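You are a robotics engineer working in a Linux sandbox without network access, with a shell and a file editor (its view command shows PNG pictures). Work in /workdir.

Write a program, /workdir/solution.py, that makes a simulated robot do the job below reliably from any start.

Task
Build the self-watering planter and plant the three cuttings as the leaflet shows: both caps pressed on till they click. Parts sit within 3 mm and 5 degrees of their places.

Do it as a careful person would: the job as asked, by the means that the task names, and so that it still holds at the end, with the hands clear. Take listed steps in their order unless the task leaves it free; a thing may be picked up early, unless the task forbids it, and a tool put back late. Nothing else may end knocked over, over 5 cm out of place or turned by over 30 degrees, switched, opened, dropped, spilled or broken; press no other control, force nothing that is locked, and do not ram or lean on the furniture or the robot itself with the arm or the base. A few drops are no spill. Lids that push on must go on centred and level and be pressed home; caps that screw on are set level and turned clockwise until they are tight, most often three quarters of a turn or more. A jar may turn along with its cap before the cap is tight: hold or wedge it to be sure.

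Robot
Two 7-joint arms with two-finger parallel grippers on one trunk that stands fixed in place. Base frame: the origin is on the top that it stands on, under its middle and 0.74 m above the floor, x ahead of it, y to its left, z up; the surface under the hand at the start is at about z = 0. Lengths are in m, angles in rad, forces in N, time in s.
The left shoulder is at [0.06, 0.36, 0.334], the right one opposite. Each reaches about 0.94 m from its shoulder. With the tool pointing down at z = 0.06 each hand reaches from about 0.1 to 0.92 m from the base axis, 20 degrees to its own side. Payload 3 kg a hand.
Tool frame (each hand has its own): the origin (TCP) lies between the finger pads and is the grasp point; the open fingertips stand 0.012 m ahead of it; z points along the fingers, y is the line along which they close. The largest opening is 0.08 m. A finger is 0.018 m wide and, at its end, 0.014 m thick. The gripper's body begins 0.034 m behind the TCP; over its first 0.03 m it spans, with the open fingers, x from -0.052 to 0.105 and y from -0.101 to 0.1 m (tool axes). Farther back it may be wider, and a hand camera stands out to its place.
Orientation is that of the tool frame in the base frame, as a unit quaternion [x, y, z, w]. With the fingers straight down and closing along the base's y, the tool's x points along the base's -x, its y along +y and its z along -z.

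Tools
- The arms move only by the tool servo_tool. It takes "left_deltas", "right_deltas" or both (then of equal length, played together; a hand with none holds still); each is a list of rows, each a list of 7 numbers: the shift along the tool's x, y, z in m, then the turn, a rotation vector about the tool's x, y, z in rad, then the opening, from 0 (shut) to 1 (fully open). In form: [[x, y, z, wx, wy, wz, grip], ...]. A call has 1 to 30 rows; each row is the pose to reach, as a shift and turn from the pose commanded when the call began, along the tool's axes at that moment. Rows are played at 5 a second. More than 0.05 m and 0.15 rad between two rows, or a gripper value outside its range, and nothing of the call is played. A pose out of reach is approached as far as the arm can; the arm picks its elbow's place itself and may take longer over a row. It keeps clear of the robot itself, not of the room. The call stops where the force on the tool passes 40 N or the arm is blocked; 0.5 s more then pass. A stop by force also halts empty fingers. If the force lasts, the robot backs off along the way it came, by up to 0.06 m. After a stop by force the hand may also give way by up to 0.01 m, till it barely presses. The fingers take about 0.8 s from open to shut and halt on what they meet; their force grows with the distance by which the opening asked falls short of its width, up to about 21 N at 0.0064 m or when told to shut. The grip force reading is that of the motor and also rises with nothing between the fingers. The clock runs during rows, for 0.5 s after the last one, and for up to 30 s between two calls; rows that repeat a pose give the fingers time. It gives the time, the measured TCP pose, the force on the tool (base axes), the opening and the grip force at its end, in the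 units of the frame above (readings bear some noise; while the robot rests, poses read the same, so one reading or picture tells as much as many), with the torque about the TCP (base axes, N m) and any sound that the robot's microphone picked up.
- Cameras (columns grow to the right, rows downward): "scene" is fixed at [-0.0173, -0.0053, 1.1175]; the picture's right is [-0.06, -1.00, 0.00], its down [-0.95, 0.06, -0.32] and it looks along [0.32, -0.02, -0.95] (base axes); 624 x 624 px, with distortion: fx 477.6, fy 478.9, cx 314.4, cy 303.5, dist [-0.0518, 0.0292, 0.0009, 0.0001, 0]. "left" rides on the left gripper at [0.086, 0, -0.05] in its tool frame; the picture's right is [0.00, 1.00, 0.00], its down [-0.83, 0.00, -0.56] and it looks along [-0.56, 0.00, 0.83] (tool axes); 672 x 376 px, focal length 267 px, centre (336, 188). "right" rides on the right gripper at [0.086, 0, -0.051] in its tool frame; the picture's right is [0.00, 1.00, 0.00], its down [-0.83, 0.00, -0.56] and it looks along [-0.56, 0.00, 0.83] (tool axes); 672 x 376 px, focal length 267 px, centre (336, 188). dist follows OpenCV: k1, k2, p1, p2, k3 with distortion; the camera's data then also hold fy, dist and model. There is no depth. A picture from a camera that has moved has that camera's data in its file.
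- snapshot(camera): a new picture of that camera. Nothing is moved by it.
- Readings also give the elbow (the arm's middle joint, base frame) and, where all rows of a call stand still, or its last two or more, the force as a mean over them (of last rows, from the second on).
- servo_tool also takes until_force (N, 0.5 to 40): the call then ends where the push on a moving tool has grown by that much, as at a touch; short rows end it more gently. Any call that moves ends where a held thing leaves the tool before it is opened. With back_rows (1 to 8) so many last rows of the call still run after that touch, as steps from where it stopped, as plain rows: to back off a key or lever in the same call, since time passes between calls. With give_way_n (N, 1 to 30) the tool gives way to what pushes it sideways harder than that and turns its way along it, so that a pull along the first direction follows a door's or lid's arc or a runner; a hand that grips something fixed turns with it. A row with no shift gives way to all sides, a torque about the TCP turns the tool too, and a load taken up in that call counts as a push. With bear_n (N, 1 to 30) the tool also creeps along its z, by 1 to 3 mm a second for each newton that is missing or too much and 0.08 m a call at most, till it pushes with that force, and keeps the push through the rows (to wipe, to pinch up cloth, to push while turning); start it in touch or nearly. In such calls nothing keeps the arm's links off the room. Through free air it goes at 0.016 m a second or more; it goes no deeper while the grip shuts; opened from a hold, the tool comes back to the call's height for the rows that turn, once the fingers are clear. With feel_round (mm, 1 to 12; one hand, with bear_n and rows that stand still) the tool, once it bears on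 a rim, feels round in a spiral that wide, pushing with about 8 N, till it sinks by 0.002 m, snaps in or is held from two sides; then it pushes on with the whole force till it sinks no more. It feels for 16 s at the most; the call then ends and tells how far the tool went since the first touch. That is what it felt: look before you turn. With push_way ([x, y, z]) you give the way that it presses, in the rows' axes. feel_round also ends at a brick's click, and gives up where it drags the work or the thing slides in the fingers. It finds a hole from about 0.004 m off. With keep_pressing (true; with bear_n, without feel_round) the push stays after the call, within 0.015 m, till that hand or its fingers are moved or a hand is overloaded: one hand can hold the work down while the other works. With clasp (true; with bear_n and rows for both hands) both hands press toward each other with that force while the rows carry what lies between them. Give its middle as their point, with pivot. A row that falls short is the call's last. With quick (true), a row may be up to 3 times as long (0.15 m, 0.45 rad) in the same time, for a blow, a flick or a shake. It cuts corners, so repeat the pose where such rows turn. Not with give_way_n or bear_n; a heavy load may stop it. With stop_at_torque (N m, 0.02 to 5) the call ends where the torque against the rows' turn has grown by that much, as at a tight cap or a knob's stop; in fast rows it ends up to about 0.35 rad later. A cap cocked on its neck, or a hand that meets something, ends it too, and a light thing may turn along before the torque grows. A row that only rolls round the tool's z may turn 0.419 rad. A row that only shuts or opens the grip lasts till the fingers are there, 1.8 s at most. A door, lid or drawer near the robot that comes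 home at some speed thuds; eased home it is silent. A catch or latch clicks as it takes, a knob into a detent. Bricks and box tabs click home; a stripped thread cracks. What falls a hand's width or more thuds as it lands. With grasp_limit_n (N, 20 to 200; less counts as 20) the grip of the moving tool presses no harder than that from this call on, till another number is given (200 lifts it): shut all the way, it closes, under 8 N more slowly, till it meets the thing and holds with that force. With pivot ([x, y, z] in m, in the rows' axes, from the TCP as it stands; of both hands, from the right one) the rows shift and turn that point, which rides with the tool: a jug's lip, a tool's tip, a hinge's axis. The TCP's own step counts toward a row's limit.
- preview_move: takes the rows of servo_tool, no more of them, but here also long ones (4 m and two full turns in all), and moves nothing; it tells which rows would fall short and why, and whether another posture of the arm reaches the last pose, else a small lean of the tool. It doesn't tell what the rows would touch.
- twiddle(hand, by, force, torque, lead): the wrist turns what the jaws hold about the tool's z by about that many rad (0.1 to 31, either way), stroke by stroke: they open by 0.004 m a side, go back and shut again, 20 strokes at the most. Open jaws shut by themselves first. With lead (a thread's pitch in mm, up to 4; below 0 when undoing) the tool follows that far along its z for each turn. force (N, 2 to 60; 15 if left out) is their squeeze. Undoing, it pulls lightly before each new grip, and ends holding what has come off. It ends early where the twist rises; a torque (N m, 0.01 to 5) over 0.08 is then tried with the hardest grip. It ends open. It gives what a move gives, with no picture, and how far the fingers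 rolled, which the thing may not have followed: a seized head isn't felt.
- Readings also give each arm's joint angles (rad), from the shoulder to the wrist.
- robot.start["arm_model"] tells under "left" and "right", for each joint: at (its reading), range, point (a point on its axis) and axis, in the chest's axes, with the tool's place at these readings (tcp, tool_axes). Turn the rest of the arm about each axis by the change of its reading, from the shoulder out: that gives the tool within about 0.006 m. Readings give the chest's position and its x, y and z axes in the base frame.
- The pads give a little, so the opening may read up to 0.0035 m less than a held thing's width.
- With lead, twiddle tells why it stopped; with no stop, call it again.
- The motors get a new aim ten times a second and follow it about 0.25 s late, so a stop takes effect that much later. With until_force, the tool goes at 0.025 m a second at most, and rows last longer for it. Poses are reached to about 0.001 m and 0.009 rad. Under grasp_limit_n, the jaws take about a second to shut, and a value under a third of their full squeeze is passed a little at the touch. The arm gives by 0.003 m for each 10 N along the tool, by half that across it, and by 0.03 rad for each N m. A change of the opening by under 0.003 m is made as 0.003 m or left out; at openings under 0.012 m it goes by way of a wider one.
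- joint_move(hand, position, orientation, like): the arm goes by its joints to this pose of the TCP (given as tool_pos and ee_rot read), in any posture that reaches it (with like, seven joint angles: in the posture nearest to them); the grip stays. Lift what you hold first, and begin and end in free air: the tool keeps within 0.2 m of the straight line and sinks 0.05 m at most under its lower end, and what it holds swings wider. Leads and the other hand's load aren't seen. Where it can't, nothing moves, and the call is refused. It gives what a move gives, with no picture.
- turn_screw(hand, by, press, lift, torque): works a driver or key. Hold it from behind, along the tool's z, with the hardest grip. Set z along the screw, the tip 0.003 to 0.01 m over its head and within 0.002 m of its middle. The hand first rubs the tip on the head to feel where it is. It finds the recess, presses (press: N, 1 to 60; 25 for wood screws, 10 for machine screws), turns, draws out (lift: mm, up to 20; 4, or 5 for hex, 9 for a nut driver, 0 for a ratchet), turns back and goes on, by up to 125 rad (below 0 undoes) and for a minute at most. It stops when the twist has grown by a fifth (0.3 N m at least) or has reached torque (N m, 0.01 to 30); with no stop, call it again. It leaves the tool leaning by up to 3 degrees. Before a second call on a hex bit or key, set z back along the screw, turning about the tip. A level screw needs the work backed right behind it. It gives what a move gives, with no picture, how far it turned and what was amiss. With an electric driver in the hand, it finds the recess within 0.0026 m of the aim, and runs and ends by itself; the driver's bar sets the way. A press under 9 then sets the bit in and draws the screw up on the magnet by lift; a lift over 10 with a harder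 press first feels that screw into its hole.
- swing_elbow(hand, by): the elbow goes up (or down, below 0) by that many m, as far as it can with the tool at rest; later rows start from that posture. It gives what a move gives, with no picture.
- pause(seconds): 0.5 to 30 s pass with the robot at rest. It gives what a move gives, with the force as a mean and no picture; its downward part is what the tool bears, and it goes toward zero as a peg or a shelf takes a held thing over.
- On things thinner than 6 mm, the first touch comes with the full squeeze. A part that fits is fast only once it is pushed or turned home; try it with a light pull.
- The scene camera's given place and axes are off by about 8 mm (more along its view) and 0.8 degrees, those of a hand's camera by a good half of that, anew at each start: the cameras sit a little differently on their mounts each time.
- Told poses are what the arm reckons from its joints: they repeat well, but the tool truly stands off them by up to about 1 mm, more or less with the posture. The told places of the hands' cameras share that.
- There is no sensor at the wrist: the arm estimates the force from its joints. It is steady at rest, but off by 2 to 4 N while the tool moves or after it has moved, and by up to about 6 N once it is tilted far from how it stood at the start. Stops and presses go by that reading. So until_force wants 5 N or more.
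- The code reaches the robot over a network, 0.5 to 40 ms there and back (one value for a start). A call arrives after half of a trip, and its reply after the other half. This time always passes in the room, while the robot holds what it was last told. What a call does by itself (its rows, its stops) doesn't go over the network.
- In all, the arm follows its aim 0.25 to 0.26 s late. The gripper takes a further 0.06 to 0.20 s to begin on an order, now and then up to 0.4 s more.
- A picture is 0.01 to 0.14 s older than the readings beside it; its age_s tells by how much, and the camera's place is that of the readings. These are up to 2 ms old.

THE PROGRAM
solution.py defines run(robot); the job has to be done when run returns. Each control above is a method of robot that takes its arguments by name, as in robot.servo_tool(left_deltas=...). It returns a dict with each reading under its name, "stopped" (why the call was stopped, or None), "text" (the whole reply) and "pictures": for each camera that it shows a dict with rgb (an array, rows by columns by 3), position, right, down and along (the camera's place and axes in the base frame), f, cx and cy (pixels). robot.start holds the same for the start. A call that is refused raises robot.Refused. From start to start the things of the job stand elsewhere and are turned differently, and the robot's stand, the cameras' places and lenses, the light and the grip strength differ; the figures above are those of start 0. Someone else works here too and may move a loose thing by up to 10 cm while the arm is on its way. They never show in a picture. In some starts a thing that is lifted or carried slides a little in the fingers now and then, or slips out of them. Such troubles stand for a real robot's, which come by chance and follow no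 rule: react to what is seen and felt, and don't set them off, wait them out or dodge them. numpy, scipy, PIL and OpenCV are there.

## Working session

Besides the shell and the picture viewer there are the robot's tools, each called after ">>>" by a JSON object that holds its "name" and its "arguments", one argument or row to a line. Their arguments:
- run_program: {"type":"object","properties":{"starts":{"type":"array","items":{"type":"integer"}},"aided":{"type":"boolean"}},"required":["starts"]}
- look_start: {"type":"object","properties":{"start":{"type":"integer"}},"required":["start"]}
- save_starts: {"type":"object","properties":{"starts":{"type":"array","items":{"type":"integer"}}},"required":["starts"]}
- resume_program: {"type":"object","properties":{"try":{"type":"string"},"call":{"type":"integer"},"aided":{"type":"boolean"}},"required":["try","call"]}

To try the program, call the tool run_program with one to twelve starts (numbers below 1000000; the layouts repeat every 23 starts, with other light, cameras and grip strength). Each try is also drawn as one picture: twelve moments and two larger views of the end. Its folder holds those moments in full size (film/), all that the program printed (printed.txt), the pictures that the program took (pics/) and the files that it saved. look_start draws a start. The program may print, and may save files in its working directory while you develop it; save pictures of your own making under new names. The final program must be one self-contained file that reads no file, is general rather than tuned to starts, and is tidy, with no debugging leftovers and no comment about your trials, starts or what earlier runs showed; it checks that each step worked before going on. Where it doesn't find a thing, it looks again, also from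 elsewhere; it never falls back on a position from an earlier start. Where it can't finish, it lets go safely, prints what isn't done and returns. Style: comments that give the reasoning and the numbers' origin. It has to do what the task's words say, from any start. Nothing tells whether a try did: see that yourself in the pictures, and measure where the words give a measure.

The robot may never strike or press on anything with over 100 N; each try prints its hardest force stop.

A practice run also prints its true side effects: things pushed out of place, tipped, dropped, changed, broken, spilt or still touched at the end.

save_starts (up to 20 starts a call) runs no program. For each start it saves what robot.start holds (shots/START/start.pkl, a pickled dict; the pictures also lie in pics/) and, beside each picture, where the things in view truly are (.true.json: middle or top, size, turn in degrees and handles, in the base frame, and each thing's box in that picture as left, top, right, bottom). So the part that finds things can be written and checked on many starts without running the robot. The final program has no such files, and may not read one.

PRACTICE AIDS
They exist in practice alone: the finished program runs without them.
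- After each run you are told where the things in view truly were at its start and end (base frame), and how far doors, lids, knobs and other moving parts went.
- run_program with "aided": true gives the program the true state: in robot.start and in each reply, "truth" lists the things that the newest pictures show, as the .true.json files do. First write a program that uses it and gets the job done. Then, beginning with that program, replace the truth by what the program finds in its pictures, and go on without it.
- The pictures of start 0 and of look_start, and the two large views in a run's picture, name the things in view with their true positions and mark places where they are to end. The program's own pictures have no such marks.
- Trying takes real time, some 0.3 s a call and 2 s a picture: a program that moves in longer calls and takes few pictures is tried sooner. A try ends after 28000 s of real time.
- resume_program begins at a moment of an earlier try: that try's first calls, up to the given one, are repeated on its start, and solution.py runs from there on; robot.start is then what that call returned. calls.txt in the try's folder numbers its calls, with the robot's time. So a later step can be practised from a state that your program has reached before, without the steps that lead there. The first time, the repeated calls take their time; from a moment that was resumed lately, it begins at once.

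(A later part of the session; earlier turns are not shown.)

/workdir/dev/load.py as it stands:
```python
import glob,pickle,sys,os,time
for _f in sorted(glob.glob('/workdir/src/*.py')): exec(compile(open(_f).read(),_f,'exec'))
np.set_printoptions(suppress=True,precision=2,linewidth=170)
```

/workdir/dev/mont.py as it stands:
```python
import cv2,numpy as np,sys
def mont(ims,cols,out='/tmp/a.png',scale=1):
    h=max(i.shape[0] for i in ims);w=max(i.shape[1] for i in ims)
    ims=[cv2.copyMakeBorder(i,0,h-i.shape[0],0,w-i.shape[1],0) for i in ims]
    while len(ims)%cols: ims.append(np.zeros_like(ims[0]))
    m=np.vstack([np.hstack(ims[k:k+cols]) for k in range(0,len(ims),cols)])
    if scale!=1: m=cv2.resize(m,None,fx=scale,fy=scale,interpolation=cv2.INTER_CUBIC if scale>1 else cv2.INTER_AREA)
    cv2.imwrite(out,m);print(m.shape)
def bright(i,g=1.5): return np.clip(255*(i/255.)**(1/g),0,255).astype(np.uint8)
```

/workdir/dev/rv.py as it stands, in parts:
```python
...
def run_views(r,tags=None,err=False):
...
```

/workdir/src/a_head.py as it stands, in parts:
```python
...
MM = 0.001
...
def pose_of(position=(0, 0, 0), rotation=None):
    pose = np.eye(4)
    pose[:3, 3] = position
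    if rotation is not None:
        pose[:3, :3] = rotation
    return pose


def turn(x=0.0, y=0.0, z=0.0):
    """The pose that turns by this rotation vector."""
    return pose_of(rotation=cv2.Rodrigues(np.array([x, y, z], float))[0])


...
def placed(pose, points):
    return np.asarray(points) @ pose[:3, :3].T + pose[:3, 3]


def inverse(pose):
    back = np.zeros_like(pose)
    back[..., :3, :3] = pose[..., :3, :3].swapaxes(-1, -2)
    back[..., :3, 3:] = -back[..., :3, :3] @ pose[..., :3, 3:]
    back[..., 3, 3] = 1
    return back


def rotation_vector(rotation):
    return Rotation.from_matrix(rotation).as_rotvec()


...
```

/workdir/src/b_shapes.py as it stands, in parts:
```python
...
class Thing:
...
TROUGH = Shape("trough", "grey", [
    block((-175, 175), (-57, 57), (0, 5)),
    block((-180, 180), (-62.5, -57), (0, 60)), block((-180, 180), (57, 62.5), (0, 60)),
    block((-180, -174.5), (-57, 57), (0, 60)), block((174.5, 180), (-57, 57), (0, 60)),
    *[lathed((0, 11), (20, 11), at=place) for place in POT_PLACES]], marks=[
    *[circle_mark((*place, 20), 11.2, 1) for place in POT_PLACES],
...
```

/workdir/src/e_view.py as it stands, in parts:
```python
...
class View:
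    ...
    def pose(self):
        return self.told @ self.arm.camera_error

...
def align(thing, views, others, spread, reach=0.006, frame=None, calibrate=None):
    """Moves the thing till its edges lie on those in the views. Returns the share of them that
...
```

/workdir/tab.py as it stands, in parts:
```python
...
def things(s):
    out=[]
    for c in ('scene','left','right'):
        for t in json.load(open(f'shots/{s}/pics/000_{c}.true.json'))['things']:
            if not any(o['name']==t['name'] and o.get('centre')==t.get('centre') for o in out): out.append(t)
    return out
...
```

View /workdir/runs/017_start2/film.png

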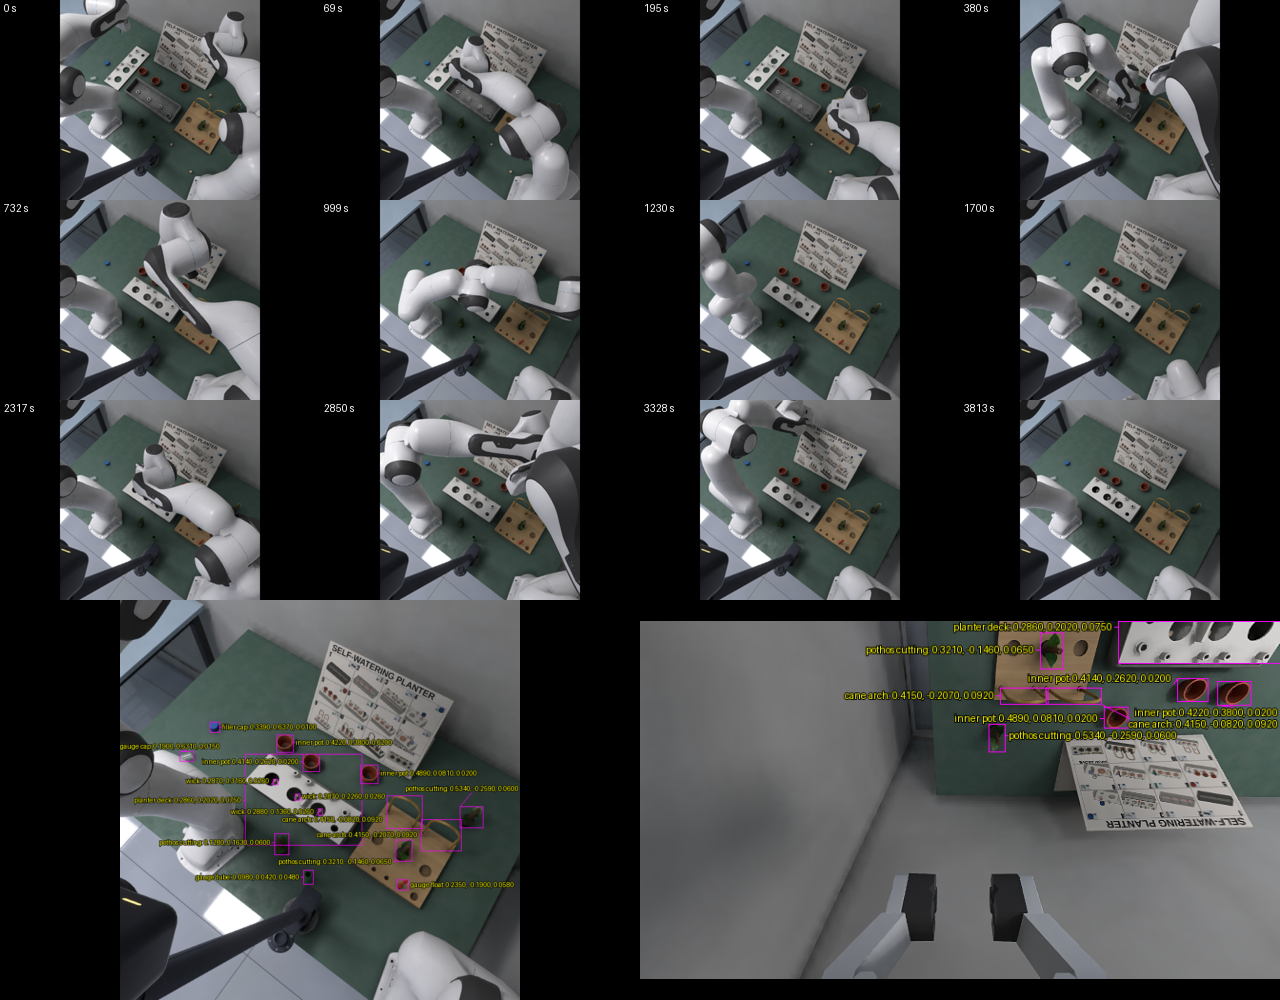

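```bash
cd /workdir && awk -F'[#\\]]' '$2>=236 && $2<=336' runs/017_start2/log.txt | grep -v "view cost\|posture\|find .*False False" | cut -c1-200
```

```text
[331s #236] PLAN wick left [  72.  -229.3   18. ] g 0 p-27y-136 p-27y-174 1.44 True
[343s #241]   arrived 1 [ 0.3  0.2 -0.7] 0.27
[344s #243]   measure wick 0.87 85 0.8578677 [-4.2 -0.   0. ] err [-2.2 -1.4  0. ] tilt 0.0/0
[346s #245]   measure wick 0.85 107 0.77890575 [-0.8 -0.7  0. ] err [-3. -2.  0.] tilt 0.0/0
[350s #248]   measure wick 0.73 133 0.68963265 [-0.3 -0.9  0. ] err [-3.4 -2.9  0. ] tilt 0.0/0
[352s #249]   width 10.80
[354s #251]   hold 0.50 0.93 87 [-0.1  0.1 -0.3] [-0.4 -0.3  0.1] err [-4.5 -3.3  0.7] tilt 0.5/2
[358s #254]   arrived 1 [-0.1 -0.2  0.2] 0.26
[361s #257]   hold 0.50 0.84 89 [ 0.2 -0.2  0.3] [0.  0.4 0.1] err [-5.  -0.8 -0.1] tilt 0.8/2
[361s #257]   measure trough 0.56 174 0.87590194 [-2.2 -0.2  0. ] err None
[363s #259]   hold 0.50 0.71 52 [ 0.2 -0.   0.2] [ 0.   0.3 -0. ] err [-4.8  0.2 -0.5] tilt 0.8/1
[363s #259]   hold 3.00 0.83 54 [-1.1 -0.1 -5.1] [0.1 2.1 0. ] err [-2.8  0.4  4.5] tilt 2.6/1
[363s #259]   hold 7.00 0.83 54 [ 0.4 -0.1 -6.3] [0.  3.4 0. ] err [-0.4  0.6  4.8] tilt 4.0/1
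[363s #259]   measure trough 0.00 0 0.89664537 [0. 0. 0.] err None
[368s #262]   fed True [0.7 0.3 4.8] [-0.4 -1.1 -0.4]
[380s #263] STOP servo_tool stopped in row 3 (left hand): it sank and bears again, or is held from two sides; the commanded pose is now the measured one
[380s #263]   felt [-2.7  0.5  3.9] [-0.6 -0.8 -0.1]
[380s #264]   hold 0.50 0.00 0 [-0.  0. -0.] [0. 0. 0.] err [-4.7  0.4  3.9] tilt 0.6/7
[380s #264]   hold 3.00 0.00 0 [-0.  0. -0.] [0. 0. 0.] err [-4.7  0.4  3.9] tilt 0.6/7
[380s #264]   hold 7.00 0.00 0 [-0.  0. -0.] [0. 0. 0.] err [-4.7  0.4  3.9] tilt 0.6/7
[383s #267]   hold 0.50 0.71 83 [0.2 0.1 0.2] [-0.4  0.4  0.1] err [-4.6 -0.1  2.9] tilt 2.8/9
[383s #267]   hold 3.00 0.92 88 [1.9 0.2 1.3] [-0.6  2.   0.3] err [-3.1 -0.1  0.9] tilt 4.3/9
[383s #267]   measure trough 0.62 175 0.84571433 [-0.5 -0.   0. ] err None
[386s #269]   hold 0.50 0.70 23 [-0.   0.  -0.1] [-0.1 -0.   0.1] err [-2.4 -0.1  1.1] tilt 0.2/5
[386s #269]   hold 3.00 0.65 23 [-0.1  0.  -0.1] [-0.1  0.2  0. ] err [-2.4 -0.   1.1] tilt 0.3/5
[386s #269]   hold 7.00 0.65 23 [-0.1  0.  -0.2] [-0.1  0.4  0.1] err [-2.3 -0.   1.1] tilt 0.5/5
[386s #269]   measure trough 0.00 0 0.87155855 [0. 0. 0.] err None
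[391s #272]   fed True [ 0.5 -0.5  1.3] [-0.8 -0.4 -1.2]
[395s #275]   sits wick 0.92 73 0.93455285 [ 0.1 -0.2  0.3] 0.00 err [-2.8  0.   0.3] tilt 0.0/0
[395s #275]   TRUE ([0.287, 0.135, 0.026], [0.008, 0.044], 0, 52.0)
[397s #276] PLAN deck left [398.9 496.2  18. ] g 0 p-23y-90 p-23y-180 0.13 True
[411s #281]   arrived 1 [-0.2  0.8 -0.1] 0.27
[412s #283]   measure deck 0.81 401 0.73886466 [-0.  -2.7  0. ] err [-1.1 -2.5  0. ] tilt 0.0/0 yaw 0.2/0.0
[414s #285]   measure deck 0.48 344 0.6336381 [-0.3 -0.3  0. ] err [-1.4 -2.7  0. ] tilt 0.0/0 yaw 0.1/0.0
[418s #288]   measure deck 0.23 198 0.46870968 [ 0.9 -1.3  0. ] err [-0.4 -4.1  0. ] tilt 0.0/0 yaw 0.2/0.0
[418s #288] TROUBLE something is not where it was
[422s #291]   arrived 1 [-0.2  0.5 -0.2] 0.29
[427s #294]   arrived 1 [-0.1 -0.5  0.4] 0.25
[432s #298]   arrived 1 [-0.6 -0.1 -0.1] 0.19
[436s #301]   arrived 1 [ 1.  -0.3  0.2] 0.23
[443s #306]   arrived 1 [-0.1 -0.3 -0.3] 0.19
[444s #308] find deck [399. 496.  18.] True 2.18/0.59@398,495,18/0 1.61/0.59@398,495,18/0 [-1.3 -0.3  0. ] tilt 0.0/0 yaw 0.1/0.0
[444s #308] PLAN deck left [398.7 495.7  18. ] g 0 p24y90 p24y0 0.21 True
[452s #311]   arrived 1 [ 0.1 -0.4  0.1] 0.24
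[453s #313]   measure deck 0.96 415 0.6533815 [1.  1.2 0. ] err [-0.3  0.9  0. ] tilt 0.0/0 yaw 0.2/0.0
[454s #315]   measure deck 0.88 349 0.68712157 [0.1 0.3 0. ] err [-0.2  1.2  0. ] tilt 0.0/0 yaw 0.2/0.0
[458s #318]   measure deck 0.85 184 0.523892 [-0.1  0.1  0. ] err [-0.4  1.3  0. ] tilt 0.0/0 yaw 0.1/0.0
[460s #319]   width 7.90
[462s #321]   hold 0.50 0.88 192 [ 0.1 -0.2 -0.1] [ 0.3 -0.8 -0.2] err [-0.5  1.8  0.1] tilt 0.8/0 yaw 0.3/0.0
[468s #324]   arrived 1 [-0.6 -0.2  0.3] 0.09
[470s #327]   hold 0.50 0.90 192 [-0.1  0.   0.1] [-0.   0.4  0. ] err [ 0.8  0.1 -0.3] tilt 0.5/0 yaw -89.5/-90.0
[470s #327]   measure trough 0.00 0 1.00 [0. 0. 0.] err None
[471s #329]   hold 0.50 0.91 192 [-0.1  0.   0. ] [-0.   0.1 -0. ] err [ 1.3 -0.7 -0.6] tilt 0.3/1 yaw -89.9/-90.0
[471s #329]   measure trough 0.00 0 1.00 [0. 0. 0.] err None
[475s #331]   fed True [ 0.6 -0.1  5.6] [-0.8 -0.6 -2.1]
[487s #332] STOP servo_tool stopped in row 3 (left hand): it sank and bears again, or is held from two sides; the commanded pose is now the measured one
[487s #332]   felt [-4.2  1.4  2.6] [ 0.2 -2.7 -2.4]
[491s #335]   sits deck 0.41 302 0.5435368 [-5.   0.4 -0.7] 0.10 err [ 0.7 -1.3 -4.7] tilt 0.0/4 yaw -89.6/-90.0
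[491s #335]   TRUE ([0.286, 0.202, 0.075], [0.053, 0.097], 4, -90.0)
```

```bash
cd /workdir && cat dev/rv.py dev/show.py; cat dev/truth.py | head -40; grep -h "calib" runs/017*/log.txt; du -sh runs; df -h . | tail -1
```

```text
# load the views of a run
from load import *
from mont import *
from oldviews import draw,ortho
exec(open('/workdir/dev/truth.py').read())
SH={s.name:s for s in NAMES.values()}
class FA:
    def __init__(s,side): s.side=side;s.gains=np.ones(3,np.float32);s.camera_error=np.eye(4);s.width=.08;s.pose=np.eye(4);s.hold=np.eye(4);s.mount=pose_of([.0863,.0003,-.0506],np.array([[0,1,0],[-.8261,0,-.5635],[-.5635,0,.8261]]).T)
def rundir(r): return glob.glob(f"/workdir/runs/{int(r):03d}_*" if isinstance(r,int) else f"/workdir/runs/{r[0]:03d}_start{r[1]}")[0]
def run_views(r,tags=None,err=False):
    D=rundir(r);d=pickle.load(open(D+'/dev.pkl','rb'));A={s:FA(s) for s in('left','right')};V=[]
    F=sorted((f for f in glob.glob(D+'/pics/*.png') if not os.path.basename(f).startswith('000') and 'scene' not in f),key=lambda f:int(os.path.basename(f).split('_')[0]))[-len(d['views']):]
    for e,f in zip(d['views'],F):
        if tags and not any(t in e['tag'] for t in tags): continue
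        a=A[e['side']];a.width=e['width'];a.hold=e['hold'];a.mount=e.get('mount',a.mount)
        if err: a.camera_error=e['err']
        if 'gains' in e: a.gains=e['gains']
        pic=dict(e['pic'],rgb=cv2.imread(f)[...,::-1].copy())
        v=View(a,pic,e['balls'],e['held'] and Thing(SH[e['held']],np.eye(4)));v.e=e;v.tag=e['tag'];v.n=e['n'];V.append(v)
        v.things=[]
        for n,p,f,h in e['things']: t=Thing(SH[n],p);t.fitted=f;t.held=h;v.things.append(t)
    return V,A,[thing_of(t) for t in d['truth']]
# ./py dev/show.py run start tagsubstr|#n,n [scale] [x0,y0,x1,y1] : views with the model edges of the map as it was at the NEXT view
from rv import *
r=(int(sys.argv[1]),int(sys.argv[2]));key=sys.argv[3];sc=int(sys.argv[4]) if len(sys.argv)>4 else 2
box=tuple(map(int,sys.argv[5].split(','))) if len(sys.argv)>5 and sys.argv[5]!='-' else None
cols=int(sys.argv[6]) if len(sys.argv)>6 else 3
V,A,T=run_views(r,err=True);ims=[]
for k,v in enumerate(V):
    if (key[0]=='#' and str(v.n) in key[1:].split(',')) or (key[0]!='#' and key in v.tag):
        v.arm.camera_error=v.e['err']
        th=[t for t in v.things if not t.held]
        if v.held:
            nx=V[k+1].e if k+1<len(V) and V[k+1].e['held'] else v.e
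            th.append(Thing(v.held.shape,v.tool@nx['hold']))
        im=draw(v,[] if os.environ.get('RAW') else [t for t in th if t.shape not in(LEAFLET,)],sc,box);cv2.putText(im,f'{v.n} {v.tag}',(3,14),0,.5,(0,255,255));ims.append(im)
mont(ims,cols)
# truth records -> Things (needs the solution's names in its globals)
NAMES={'planter deck':DECK,'wick':WICK,'inner pot':POT,'pothos cutting':CUTTING,'gauge tube':TUBE,'gauge float':FLOAT,'cane arch':ARCH,'filler cap':FILLER_CAP,'gauge cap':GAUGE_CAP,'leaflet':LEAFLET,'planter trough':TROUGH,'parts board':BOARD}
def thing_of(t):
    sh=NAMES[t['name']];c=np.array(t['centre'],float)
    if sh in(LEAFLET,BOARD,TROUGH): return Thing(sh,pose_of([c[0],c[1],0])@turn(z=t['yaw']*DEG))
    if sh is WICK and t['tilt']>80: t=dict(t,yaw=t['yaw']+90)
    return Thing(sh,pose_of(c)@turn(z=t['yaw']*DEG)@turn(y=t['tilt']*DEG)@pose_of(-sh.middle))
[83s #76] calib 0.96 [array([-1.2,  0.9,  1.3]), array([ 1.7, -0.7,  4.6])] [295.4  -0.5   0. ]
[75s #72] calib 0.97 [array([ 1.4, -0.1,  0.8]), array([ 0.9, -0.2,  1.4])] [295.1 100.    0. ]
[82s #74] calib 0.94 [array([0.4, 9.5, 7.2]), array([-0.9, -1.3,  2.1])] [ 296.6 -199.7    0. ]
[78s #73] calib 0.94 [array([ 1.7, -1. , -4.6]), array([-1.5,  3.8,  1.3])] [295.6 200.    0. ]
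[82s #73] calib 0.94 [array([-6.6,  1.4,  3.3]), array([-2.4,  1.1, -6.3])] [295.2 101.3   0. ]
[85s #77] calib 0.96 [array([ 3.3, -0.1, -3.9]), array([-5.6, -0.1,  4.2])] [ 244.8 -100.8    0. ]
1.5G	runs
/dev/vda        252G  3.0G   79G   4% /
```

```bash
cd /workdir && export OMP_NUM_THREADS=1 && cat > dev/t_cal2.py <<'EOF'
from rv import *
for s in map(int,sys.argv[2:]):
    V,A,T=run_views((int(sys.argv[1]),s),['calib','wick'],err=True)
    tr=[t for t in T if t.shape is TROUGH]
    yt=round([v for v in V if v.tag!='calib'][0].things[0].pose[1,3],1)
    t=Thing(TROUGH,pose_of([.245 if s%23==9 else .295,yt,0])@turn(z=-np.pi/2))
    for side,a in A.items():
        W=[v for v in V if v.arm is a and (v.tag=='calib' or v.tag.startswith(('hover','left')))][:16]
        cal=[v for v in V if v.arm is a and v.tag!='calib']
        if not cal: continue
        e0=cal[0].e['err'];a.camera_error=e0.copy()
        for k in range(3): sup=align(Thing(TROUGH,t.pose),W,[],[.0005,.0005,0,0,0,.002],.006,calibrate=a)
        tcp=inverse(a.mount)[:3,3]
        def at(E): return placed(a.mount@E,tcp)/MM
        print(s,side,len(W),np.round(sup,2),'cal',e0[:3,3].round(4)/MM,(rotation_vector(e0[:3,:3])*1000).round(1),'fit',a.camera_error[:3,3].round(4)/MM,(rotation_vector(a.camera_error[:3,:3])*1000).round(1),'tcp diff',(at(e0)-at(a.camera_error)).round(1))
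EOF
./py dev/t_cal2.py 17 2 7 9 14 15 2>&1 | tail -12
```

```text
2 left 11 [   0.86 1765.  ] cal [ 1.7 -1.  -4.6] [  4.6  -4.9 -10.1] fit [ 2.4 -3.8 -5.3] [-2.  -6.7 -7. ] tcp diff [-2.4 -0.4 -0.5]
2 right 11 [   0.83 2419.  ] cal [-1.5  3.8  1.3] [ 1.5 -2.2 -7.5] fit [-2.1  2.3  1.3] [-3.7  0.3 -2.9] tcp diff [-1.   0.5 -0.4]
7 left 8 [   0.89 1718.  ] cal [-6.6  1.4  3.3] [-1.9  9.  -2.1] fit [-6.3 -0.1  3. ] [-5.   6.6 -1. ] tcp diff [-1.2  0.  -0.3]
7 right 8 [   0.94 1398.  ] cal [-2.4  1.1 -6.3] [ 4.5  3.7 -8.6] fit [-2.8 -0.1 -6.3] [ 1.   5.  -8.2] tcp diff [-0.8  0.4 -0.3]
9 left 8 [   0.94 1300.  ] cal [ 3.3 -0.1 -3.9] [ 6.6  4.9 -1.9] fit [ 3.6 -0.4 -3.8] [6.  6.2 5.1] tcp diff [-0.2 -0.1 -0.2]
9 right 8 [   0.85 1749.  ] cal [-5.6 -0.1  4.2] [-7.9 11.9  0.9] fit [-5.1  0.   4.5] [-7.9 11.1  5. ] tcp diff [ 0.3 -0.3 -0.1]
14 left 11 [   0.85 1899.  ] cal [ 1.4 -0.1  0.8] [0.4 2.5 4.8] fit [ 1.1 -0.3  0.9] [-0.1  2.6  4.1] tcp diff [-0.   0.2 -0.1]
14 right 8 [   0.96 1481.  ] cal [ 0.9 -0.2  1.4] [  0.  -12.1   0.9] fit [0.8 1.1 1.5] [  4.2 -11.6   0.6] tcp diff [0.9 0.1 0.3]
15 left 14 [   0.85 1969.  ] cal [0.4 9.5 7.2] [16.5 -7.7 -6.7] fit [0.8 6.4 6.6] [ 9.9 -9.7 -4.7] tcp diff [-2.5 -0.1 -0.7]
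15 right 8 [   0.94 1490.  ] cal [-0.9 -1.3  2.1] [ 4.2 -6.6 -2.2] fit [-1.2 -0.9  2. ] [ 5.6 -5.6 -0.9] tcp diff [0.2 0.2 0.1]
```

```bash
cd /workdir && export OMP_NUM_THREADS=1 && ./py dev/show.py 17 2 '#243,245,248,251,257,259,283,285,288' 1 - 2
```

```text
(1880, 1344, 3)
```

View /tmp/a.png

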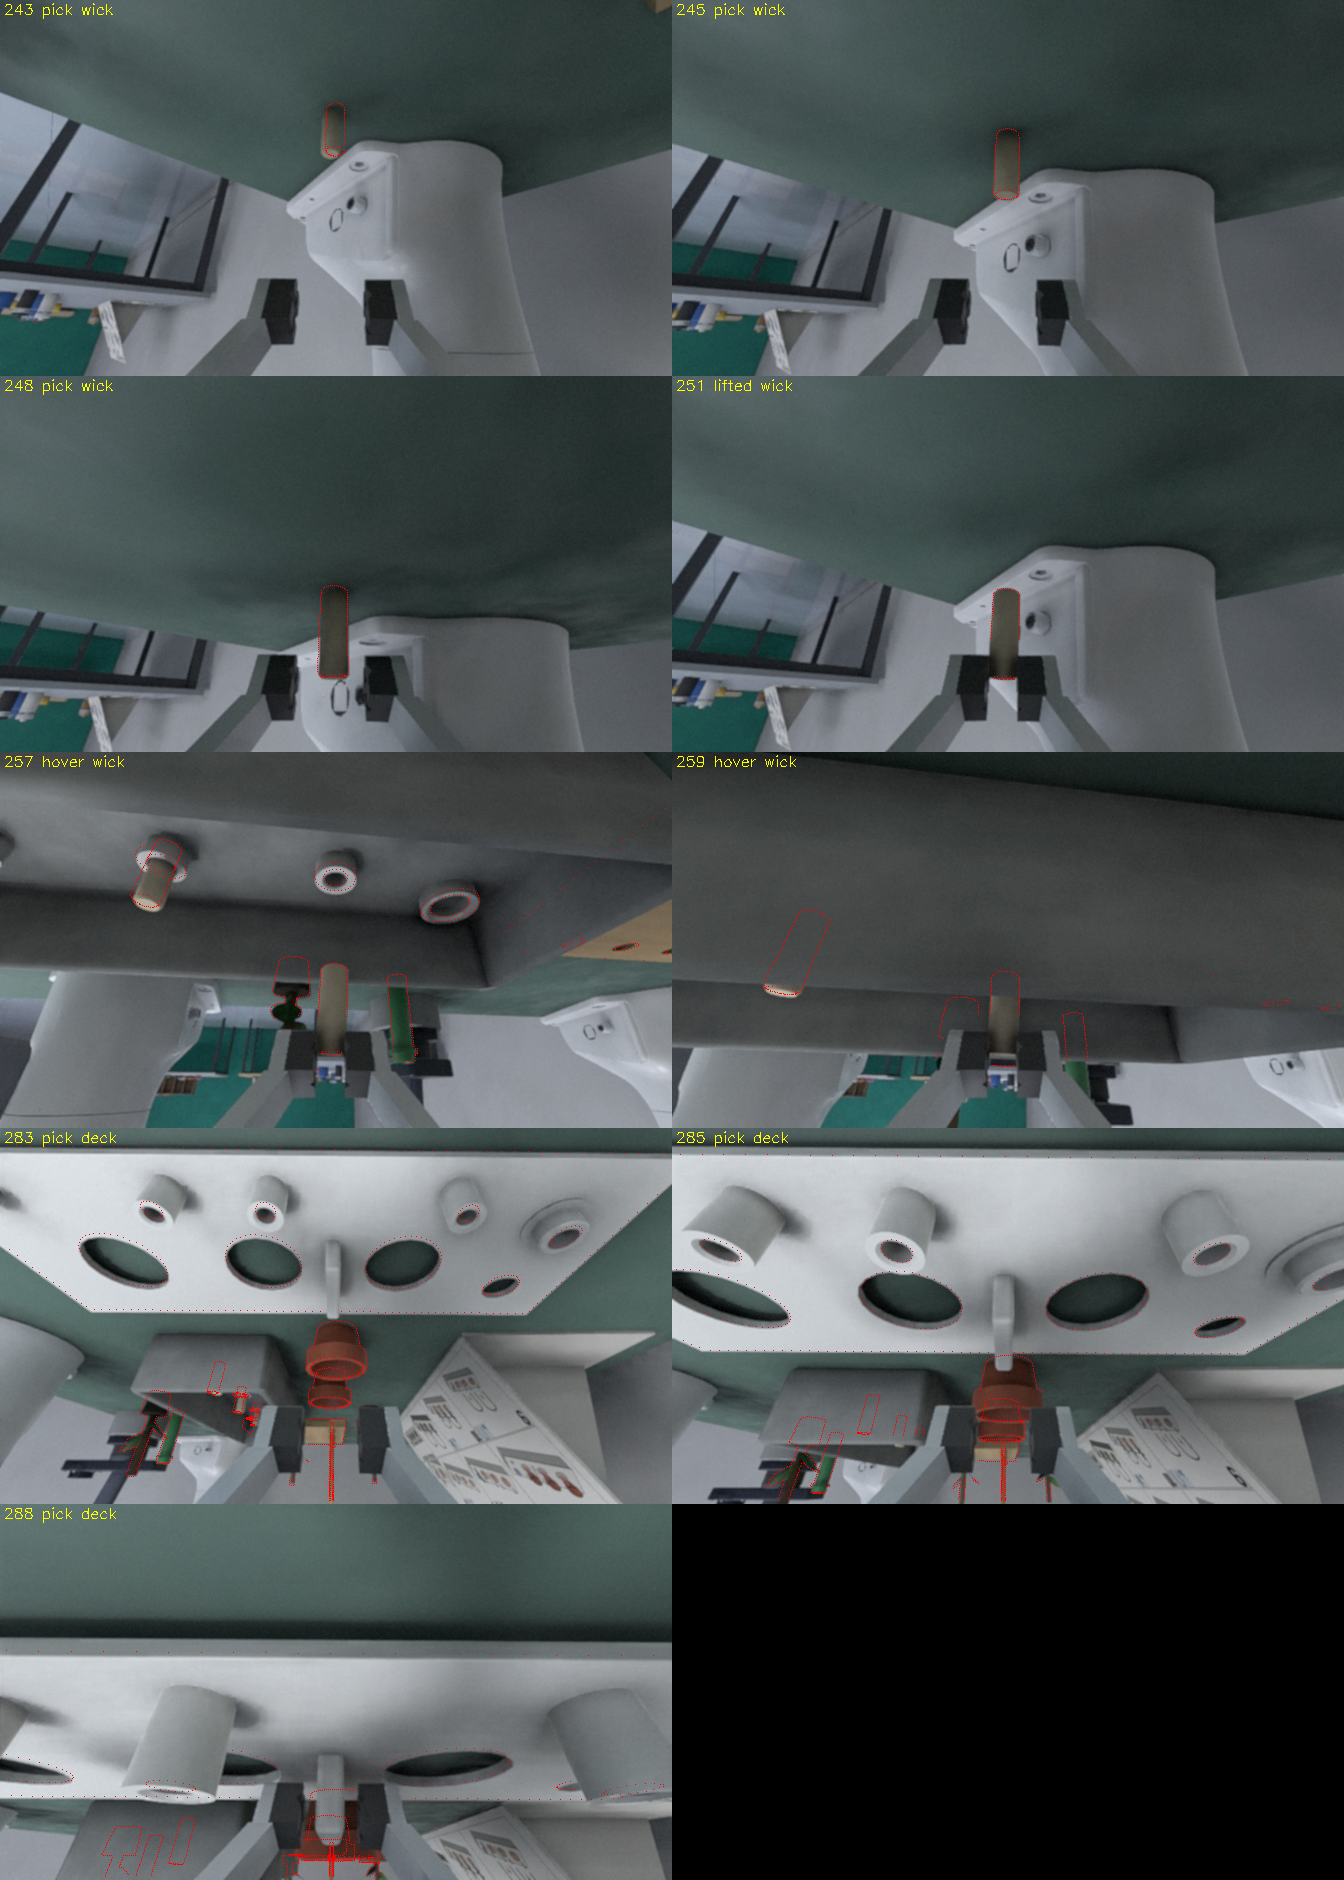

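```bash
cd /workdir && dev/lg 017 12 p 175 "find .*False False\|  fed True \[.\{1,14\} -\?[01]\.[0-9]\] " | awk -F'[#\\]]' '$2>=76 && $2<=1000' | grep -v "find .* True" | head -90
```

```text
[83s #76] calib 0.96 [array([-1.2,  0.9,  1.3]), array([ 1.7, -0.7,  4.6])] [295.4  -0.5   0. ]
[83s #76] find cutting [ 443. -116.   60.] False 1.81/0.46@442,-115,60/0 1.73/0.40@515,-381,60/0 [0.9 1.1 0. ] tilt 0.0/0 yaw -60.9/-61.0
[83s #76] find cutting [ 516. -382.   60.] False 1.72/0.40@515,-381,60/0 1.61/0.37@311,-492,60/0 [ 2.7 -0.9  0. ] tilt 0.0/0 yaw -123.7/-124.0
[83s #76] find cutting [ 312. -492.   60.] False 1.61/0.37@311,-492,60/0 0.93/0.24@317,-465,55/40 [ 1.6 -1.3  0. ] tilt 0.0/0 yaw 132.9/133.0
[83s #76] find wick [ 257. -196.   19.] False 1.49/0.41@257,-196,18/158 1.45/0.41@257,-197,18/21 [ 1.2 -1.5  1.6] tilt 158.1/40
[83s #76] find gauge cap [190. 124.  15.] False 1.80/0.44@189,123,15/89 1.76/0.44@188,122,15/90 [ 1.5 -0.2  0.3] tilt 89.1/90
[140s #98] inspect cutting 5 [ 442. -115.   60.] 1.69/0.44@442,-115,60/0 [0.  1.7 0. ] tilt 0.0/0 yaw -61.4/-61.0
[166s #118] inspect cutting 5 [ 515. -380.   60.] 1.77/0.47@515,-379,60/0 [2.3 1.  0. ] tilt 0.0/0 yaw -124.0/-124.0
[200s #144] inspect cutting 5 [ 311. -493.   60.] 1.46/0.38@311,-492,60/0 [ 1.3 -1.5  0. ] tilt 0.0/0 yaw 133.8/133.0
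[235s #170] inspect wick 5 [ 256. -196.   17.] 1.72/0.47@256,-196,17/140 1.71/0.47@255,-196,17/39 [ 0.  -1.   0.1] tilt 141.0/40
[273s #199] inspect gauge cap 5 [188. 123.  15.] 1.74/0.46@188,123,15/89 1.62/0.46@187,121,15/89 [ 0.2 -0.7  0.1] tilt 89.5/90
[273s #199] PLAN wick right [ 511.5 -145.6   18. ] g 0 p3y12 p3y168 0.21 True
[314s #222]   fed True [ 1.  -0.4 11.2] [0.4 0.5 1. ]
[318s #223] STOP servo_tool stopped in row 3 (right hand): it sank and bears again, or is held from two sides; the commanded pose is now the measured one
[318s #223]   felt [-0.3  0.9 -0.6] [-0.2  0.3  0.9]
[322s #226]   sits wick 0.86 58 0.8952307 [-0.  -0.3 -0.4] 0.00 err [-0.4 -0.2 -0.4] tilt 0.0/0
[324s #227] PLAN wick right [ 494.5 -190.5   18. ] g 0 p8y2 p8y-155 0.30 True
[367s #253]   fed True [ 0.   0.2 10.3] [-0.5  2.4  0.5]
[370s #254] STOP servo_tool stopped in row 3 (right hand): it sank and bears again, or is held from two sides; the commanded pose is now the measured one
[370s #254]   felt [-0.3  1.6 -0.5] [ 0.3 -0.8 -0.1]
[374s #257]   sits wick 0.84 55 0.937188 [ 0.2  0.1 -0.7] 0.00 err [-0.5 -0.8 -0.7] tilt 0.0/0
[376s #258] PLAN wick left [ 256.  -196.    17.1] g 0 p-13y80 p38y107 7.63 [384.7 500.2   6. ]
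[460s #297] PLAN wick left [390.1 481.5   6. ] g 0 p49y-73 p-41y-178 3.45 True
[525s #323]   fed True [-0.3  0.5  9.1] [1.6 0.4 0.6]
[543s #324]   felt [ 0.6  1.1 -3.7] [ 1.1 -0.9  1.7]
[547s #327]   sits wick 0.96 82 0.9420447 [ 0.2  0.8 -0.5] 0.00 err [ 0.5 -1.  -0.5] tilt 0.0/180
[549s #328] PLAN deck left [544.2 410.9  18. ] g 0 p-0y-18 p-0y180 0.05 True
[602s #363]   sits deck 0.70 314 0.42527923 [ 0.4 -0.3  0. ] 0.17 err [ 0.8 -1.1  0. ] tilt 0.0/0 yaw -90.3/-90.0
[603s #364] PLAN filler cap left [202.1 419.8  10. ] g 0 p48y28 p48y151 1.23 True
[614s #370] TROUBLE something is not where it was
[632s #386] PLAN filler cap left [201.5 420.1  10. ] g 0 p47y3 p47y173 1.36 True
[641s #391] TROUBLE something is not where it was
[661s #408] PLAN filler cap left [201.8 420.   10. ] g 0 p46y27 p46y154 1.33 True
[668s #412] TROUBLE something is not where it was
[689s #430] PLAN filler cap left [201.7 420.   10. ] g 0 p47y15 p47y174 1.39 True
[722s #455]   fed True [-0.3 -0.3  8.1] [ 1.9  3.1 -0.1]
[725s #456] STOP servo_tool stopped in row 3 (left hand): it sank and bears again, or is held from two sides; the commanded pose is now the measured one
[725s #456]   felt [-1.1  0.4  0.5] [0.3 1.5 2.3]
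[729s #459]   sits filler cap 1.00 117 0.9895882 [-0.6 -0.  -0.7] 0.00 err [ 0.5 -0.5 -1.7] tilt 0.0/0
[742s #467]   touch [ 0.3 -0.8  1.2] [0.8 1.1 0.4]
[744s #468]   pressed 15 [ 0.6 -0.6  0.2] [1.6 0.6 1.5] True
[746s #470] PLAN pot left [414.3 134.8  20. ] g 0 p15y40 p15y-90 0.39 True
[782s #494]   fed True [ 0.3 -1.  -0. ] [1.4 0.2 0.6]
[786s #497]   sits pot 0.99 208 0.90171534 [ 0.9 -0.1 -0. ] 0.00 err [ 0.4 -0.7 -0. ] tilt 0.0/0
[788s #498] PLAN pot left [449.9  43.4  20. ] g 0 p11y-1 p11y-76 0.60 True
[824s #524]   sits pot 0.99 193 0.90655744 [0.5 0.1 0.2] 0.00 err [-0.2 -0.6  0.2] tilt 0.0/0
[826s #525] PLAN pot left [133.4 -33.2  20. ] g 0 p23y26 p23y-62 0.86 True
[864s #552]   sits pot 0.99 208 0.9117019 [ 0.5 -1.   0. ] 0.00 err [0.2 0.2 0. ] tilt 0.0/0
[865s #553] PLAN gauge tube left [ 152.8 -248.6   47.5] g 0 p-20y-110 p-20y-172 1.33 True
[898s #577]   fed True [ 0.4 -0.1 60.7] [ 2.2 -1.4  1.2]
[915s #578]   felt [ 2.8  1.7 58.7] [ 0.4 -3.1  5.8]
[924s #586]   fed True [ 0.   1.2 53.9] [1.1 0.9 0.2]
[930s #587] STOP servo_tool stopped in row 3 (left hand): it sank and bears again, or is held from two sides; the commanded pose is now the measured one
[930s #587]   felt [-0.8  0.5  0.9] [-0.3  0.   2. ]
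[934s #590]   sits gauge tube 0.71 111 0.5028932 [-0.4  0.8 -1.2] 0.00 err [ 0.4 -0.5 -1.7] tilt 0.0/0
[936s #591] PLAN gauge float left [ 235.4 -390.1   58. ] g 0 p-29y-174 p-29y-109 1.35 True
[989s #621]   sits gauge float 0.88 33 0.854087 [ 2.2 -0.9  0.8] 0.00 err [0.2 0.5 0.3] tilt 0.0/0
[991s #622] PLAN gauge cap right [188.2 123.3  15.1] g 0 p-23y59 p-23y37 3.76 [394.9 271.5  15. ]
[1059s #652] PLAN gauge cap left [411.1 279.3  15.1] g 0 p46y37 p-43y117 0.69 True
[1107s #685]   sits gauge cap 0.78 160 0.7331912 [ 0.  -0.8  1.1] 0.00 err [ 0.2 -0.   0.1] tilt 0.0/0
[1119s #693]   touch [ 0.7 -0.6  1.6] [0.6 0.5 5. ]
[1122s #694]   pressed 15 [ 0.7 -1.   0.2] [0.9 0.7 0.8] True
[1124s #696] PLAN cane arch right [ 415.5 -283.5   92.3] g 0 p1y90 p1y90 0.04 True
[1172s #728]   sits cane arch 0.94 319 0.65941447 [-0.4  0.6 -1.2] 0.50 err [-0.3  0.6 -0.8] tilt 0.0/0 yaw 90.5/-90.0
[1173s #729] PLAN cane arch right [ 415.4 -408.1   91.9] g 0 p2y-90 p2y90 0.06 True
[1208s #755]   fed True [ 0.3  0.6 21.1] [ 0.1 -0.7 -0.1]
[1214s #756] STOP servo_tool stopped in row 3 (right hand): it sank and bears again, or is held from two sides; the commanded pose is now the measured one
[1214s #756]   felt [ 1.7  0.8 -0.6] [-0.9 -0.6  0.9]
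[1218s #759]   sits cane arch 0.69 321 0.60931146 [ 1.5 -0.1 -0.7] 0.36 err [ 0.  -0.7 -1.2] tilt 0.0/1 yaw -89.5/90.0
[1219s #760] PLAN cutting right [ 442.  -115.3   60. ] g 0 p-15y24 p-15y-4 0.94 True
[1262s #789]   sits cutting 0.87 206 0.38109726 [ 0.9  0.2 -0.6] 0.28 err [ 0.9  1.6 -0.6] tilt 0.0/0 yaw -89.6/-90.0
[1264s #790] PLAN cutting right [ 515.3 -380.    60. ] g 0 p-17y-24 p-17y10 0.16 True
[1307s #819]   sits cutting 0.83 231 0.6584548 [ 0.3  0.1 -0. ] 0.16 err [ 0.4  1.2 -0. ] tilt 0.0/0 yaw -89.7/-90.0
[1308s #820] PLAN cutting right [ 311.3 -492.5   60. ] g 0 p31y20 p31y157 0.66 True
[1351s #849]   sits cutting 0.72 93 0.59489465 [ 0.3 -1.3 -0.7] 0.21 err [ 1.1  1.3 -0.7] tilt 0.0/0 yaw -90.0/-89.0
[1380s #869]   sits deck 0.88 744 0.652612 [-0.  -0.   0.8] 0.03 err [-0.1  0.   0.8] tilt 0.0/0 yaw -89.9/-90.0
[1380s #869]   sits filler cap 0.90 168 0.8437954 [-0.1 -0.2 -0.2] 0.00 err [ 0.1 -0.1 -0.2] tilt 0.0/0
[1380s #869]   sits pot 0.90 304 0.6208225 [0.8 0.  0.7] 0.00 err [ 0.6 -1.   0.7] tilt 0.0/0
[1380s #869]   sits pot 0.90 317 0.65154266 [ 0.7 -0.1  0.7] 0.00 err [ 0.6 -0.1  0.7] tilt 0.0/0
[1380s #869]   sits pot 0.90 294 0.6072404 [ 0.3 -1.4  0.3] 0.00 err [ 0.4 -0.4  0.3] tilt 0.0/0
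[1380s #869]   sits gauge tube 0.92 50 0.35019237 [ 0.2 -0.3  0.8] 0.00 err [-0.7 -0.3  0.3] tilt 0.0/0
[1380s #869]   sits gauge float 0.00 0 1.00 [0. 0. 0.] 0.00 err [-0.4  1.  -0.5] tilt 0.0/0
[1380s #869]   sits gauge cap 0.84 212 0.598476 [-0.2 -1.4  1.1] 0.00 err [-0.6 -0.4  1.1] tilt 0.0/0
[1380s #869]   sits cane arch 0.58 812 0.68298924 [ 3.6  0.1 -1.1] 0.20 err [ 1.3  0.1 -1.6] tilt 0.0/2 yaw 90.3/-90.0
[1380s #869]   sits cane arch 0.81 987 0.7840214 [ 0.3  0.4 -0.2] 0.06 err [ 0.3 -0.5  0.2] tilt 0.0/0 yaw -89.8/90.0
[1380s #869]   sits cutting 0.82 318 0.4177206 [0.5 0.6 0.5] 0.25 err [1.1 1.7 0.5] tilt 0.0/0 yaw -90.2/-90.0
[1380s #869]   sits cutting 0.82 370 0.6310611 [0.1 0.5 0.8] 0.09 err [0.6 1.2 0.8] tilt 0.0/0 yaw -90.0/-90.0
[1380s #869]   sits cutting 0.80 353 0.6431877 [ 0.2 -0.9  0.5] 0.57 err [1.4 1.3 0.5] tilt 0.0/0 yaw -89.3/-89.0
[1408s #890] inspect cane arch 5 [341. 104.  87.] 1.48/0.37@340,104,87/178 1.38/0.38@345,103,152/0 [ -2.2   0.2 -65.6] tilt 178.4/2 yaw -89.7/-90.0
[1408s #890] TROUBLE no grip is to be had on the cane arch
```

View /workdir/runs/017_start12/film.png

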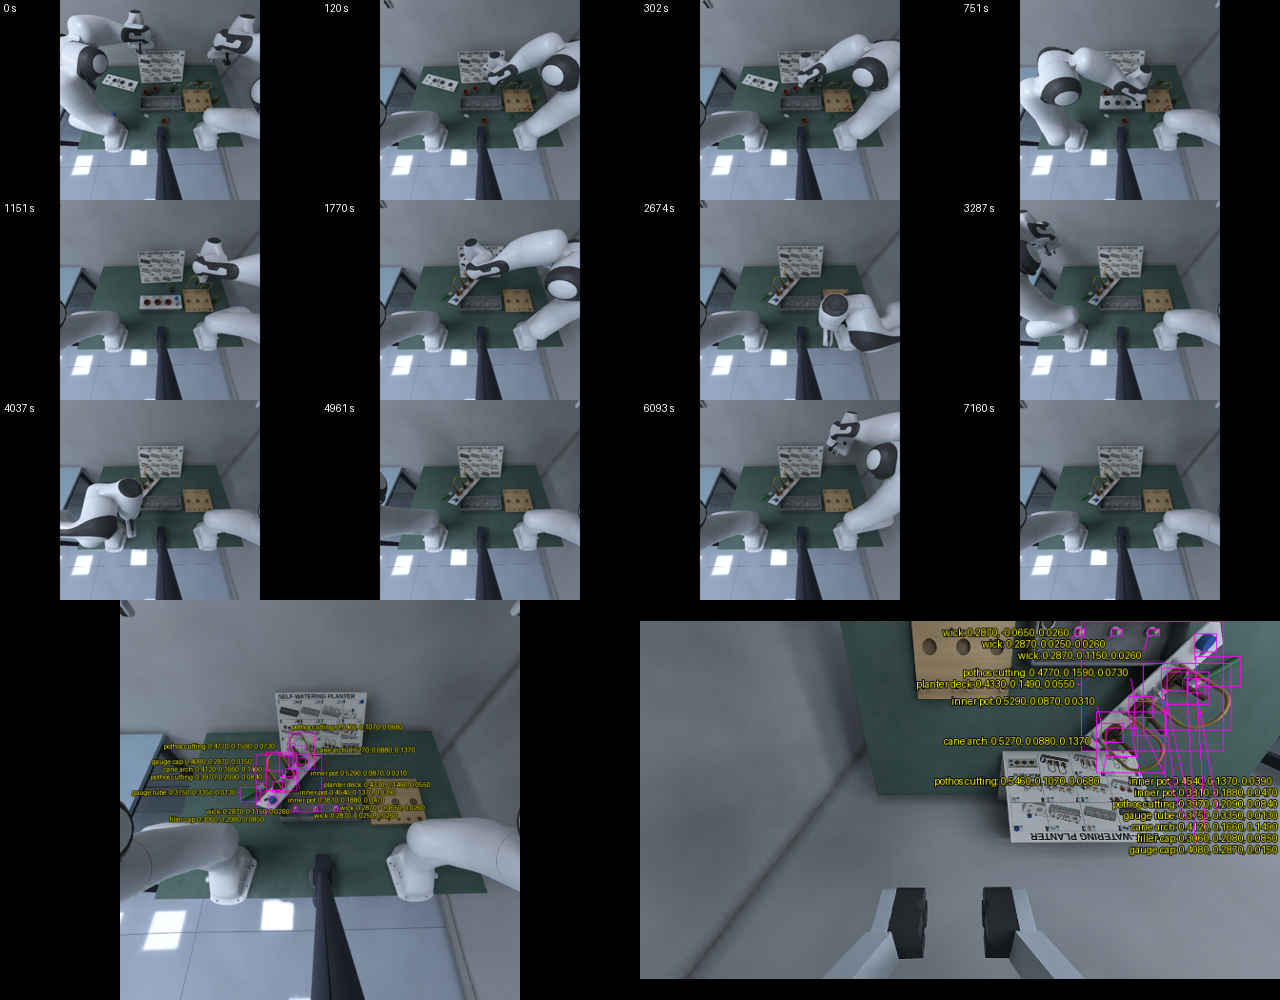

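```bash
cd /workdir && dev/lg 017 12 p 175 "find .*False False" | awk -F'[#\\]]' '$2>=890 && $2<=1300' | head -14; echo; awk -F'[#\\]]' '$2>=364 && $2<=391' runs/017_start12/log.txt | grep "measure\|MISSED\|find.*True\|TROUBLE" | cut -c1-150;  echo ==14;  dev/lg 017 14 p 160 "find .*False False\|  fed True \[.\{1,14\} -\?[01]\.[0-9]\] \|  sits" | awk -F'[#\\]]' '$2>=170' | grep -v "PLAN pot\|PLAN cutting\|PLAN cane"
```

```text
[1408s #890] inspect cane arch 5 [341. 104.  87.] 1.48/0.37@340,104,87/178 1.38/0.38@345,103,152/0 [ -2.2   0.2 -65.6] tilt 178.4/2 yaw -89.7/-90.0
[1408s #890] TROUBLE no grip is to be had on the cane arch
[1465s #911]   MISSED gauge cap [ 267.6 -140.   114. ] [-86.4  16.    3. ] tilt 0.0/20
[1465s #911] inspect cane arch 5 None 0.70/0.13@344,103,152/0 [-12.2  -2.8 -66.6] tilt 178.4/1 yaw -89.7/-76.0
[1508s #942] NOWAY right [0.  0.  0.1 2.2 0.2 1.4 0.4] [ 2.5 -0.4  0.   2.6 -0.3  1.7 -0.4]
[1562s #981] find cane arch [352. 107. 153.] False 1.24/0.21@352,107,153/0 [-0.8  0.4 -0.7] tilt 0.0/1 yaw -75.9/-76.0
[1562s #981] find gauge cap [ 354. -157.  112.] False 1.32/0.24@353,-156,111/14 1.17/0.24@353,-156,109/166 [-0.1 -0.7  0.8] tilt 14.8/20
[1588s #996]   MISSED cane arch [341.  -35.9 152.5] [-49.   -7.9  -4.5] tilt 0.0/3 yaw -89.9/104.0
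[1592s #999] inspect cane arch 5 [353. 107. 153.] 1.55/0.36@352,107,153/0 1.21/0.25@353,106,112/178 [-0.3  0.4 -0.5] tilt 0.0/1 yaw 103.8/-76.0
[1610s #1013] find cane arch [392. -27. 159.] False 1.10/0.29@391,-27,158/0 [1.9 0.8 1.8] tilt 0.0/3 yaw 103.8/104.0
[1635s #1032] inspect cane arch 5 [393. -28. 154.] 1.00/0.24@392,-27,153/0 [ 2.6  0.3 -3.2] tilt 0.0/3 yaw -76.1/104.0
[1661s #1054] inspect gauge cap 5 [ 355. -157.  112.] 1.39/0.24@354,-156,111/19 1.34/0.22@354,-156,111/20 [ 0.6 -0.7  0.5] tilt 19.3/20
[1661s #1054] PLAN gauge cap left [ 354.6 -156.7  111.5] g 0 p14y12 p-8y-71 0.07 True
[1686s #1072] TROUBLE the gauge tube is not where it was

[614s #370]   measure filler cap 0.43 76 0.95112413 [-0.3 -0.7  0. ] err [ 0.7 -0.8  0. ] tilt 0.0/0
[614s #370] TROUBLE something is not where it was
[632s #386] find filler cap [201. 420.  10.] True 2.32/0.70@201,420,10/0 2.26/0.66@201,420,10/0 [0.5 0.1 0. ] tilt 0.0/0
[641s #391]   measure filler cap 0.43 77 0.89648247 [-1.6 -0.   0. ] err [-1.2  0.1  0. ] tilt 0.0/0
[641s #391] TROUBLE something is not where it was
==14
[290s #199] PLAN wick left [106.  -30.2  18. ] g 0 p21y26 p21y-66 1.76 True
[402s #265] PLAN wick left [  22.  -165.8   18. ] g 0 p22y73 p22y-95 1.49 True
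[453s #299] PLAN deck left [323.1 430.7  18. ] g 0 p26y80 p26y-0 0.28 True
[497s #329] PLAN filler cap left [284.1 629.7  10. ] g 0 p10y93 p10y18 0.08 True
[551s #366]   touch [0.3 0.2 1.3] [-1.7  0.4  3.4]
[682s #457] PLAN gauge tube right [ 425.3 -385.3   47.5] g 0 p1y-48 p1y49 0.48 True
[736s #491] PLAN gauge float left [ 240.9 -277.2   57.9] g 0 p-6y-90 p-6y172 0.57 True
[759s #507] STOP servo_tool stopped in row 5 (left hand): the held thing left the tool; the commanded pose is now the measured one
[759s #507] TROUBLE a part slipped out of the left hand
[777s #522] REFUSED joint_move it found no way there; nothing moved
[788s #532] find gauge float [ 239. -338.   25.] False 1.95/0.53@239,-337,24/94 1.68/0.53@239,-337,24/84 [0.4 0.3 0.7] tilt 94.7/95
[820s #556] inspect gauge float 5 [ 240. -337.   24.] 1.60/0.46@239,-337,23/92 1.40/0.46@239,-337,13/98 [ 0.6  0.5 -0.3] tilt 92.1/95
[820s #556] PLAN gauge float right [ 239.6 -337.5   23.7] g 0 p49y-97 p-47y-169 5.09 True
[885s #581] TROUBLE the gauge tube is not where it was
[908s #596]   fed False [ 0.3 -0.4 -5.5] [-1.9  3.1  5. ]
[934s #617] find gauge tube [268. -41.  55.] True 1.66/0.38@267,-41,55/0 1.52/0.30@268,-41,55/0 [ 1.  -0.2 -0.8] tilt 0.0/0
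[934s #617] PLAN gauge float right [ 246.7 -339.    23.7] g 0 p49y-100 p-46y138 5.22 True
[1022s #653] PLAN gauge cap left [194.2 591.3  15. ] g 0 p48y-20 p-42y130 0.73 True
[1064s #682]   fed True [ 0.2 -0.6  2.7] [0.5 1.  2.8]
[1087s #698]   touch [0.8 0.7 1.6] [-0.2  1.4  1.7]
[1089s #699]   pressed 15 [1.4 1.3 1.6] [-2.   0.4  4. ] False
[1094s #701]   pressed 25 [2.3 1.9 1.2] [-2.1 -1.3 18. ] False
[1099s #703]   pressed 35 [3.1 3.5 0.6] [-0.4  1.7  4.7] True
[1173s #756]   fed True [-0.1  0.6 -1. ] [-2.3  0.5  3.2]
[1359s #880] cpu 393.86 MB 360
```

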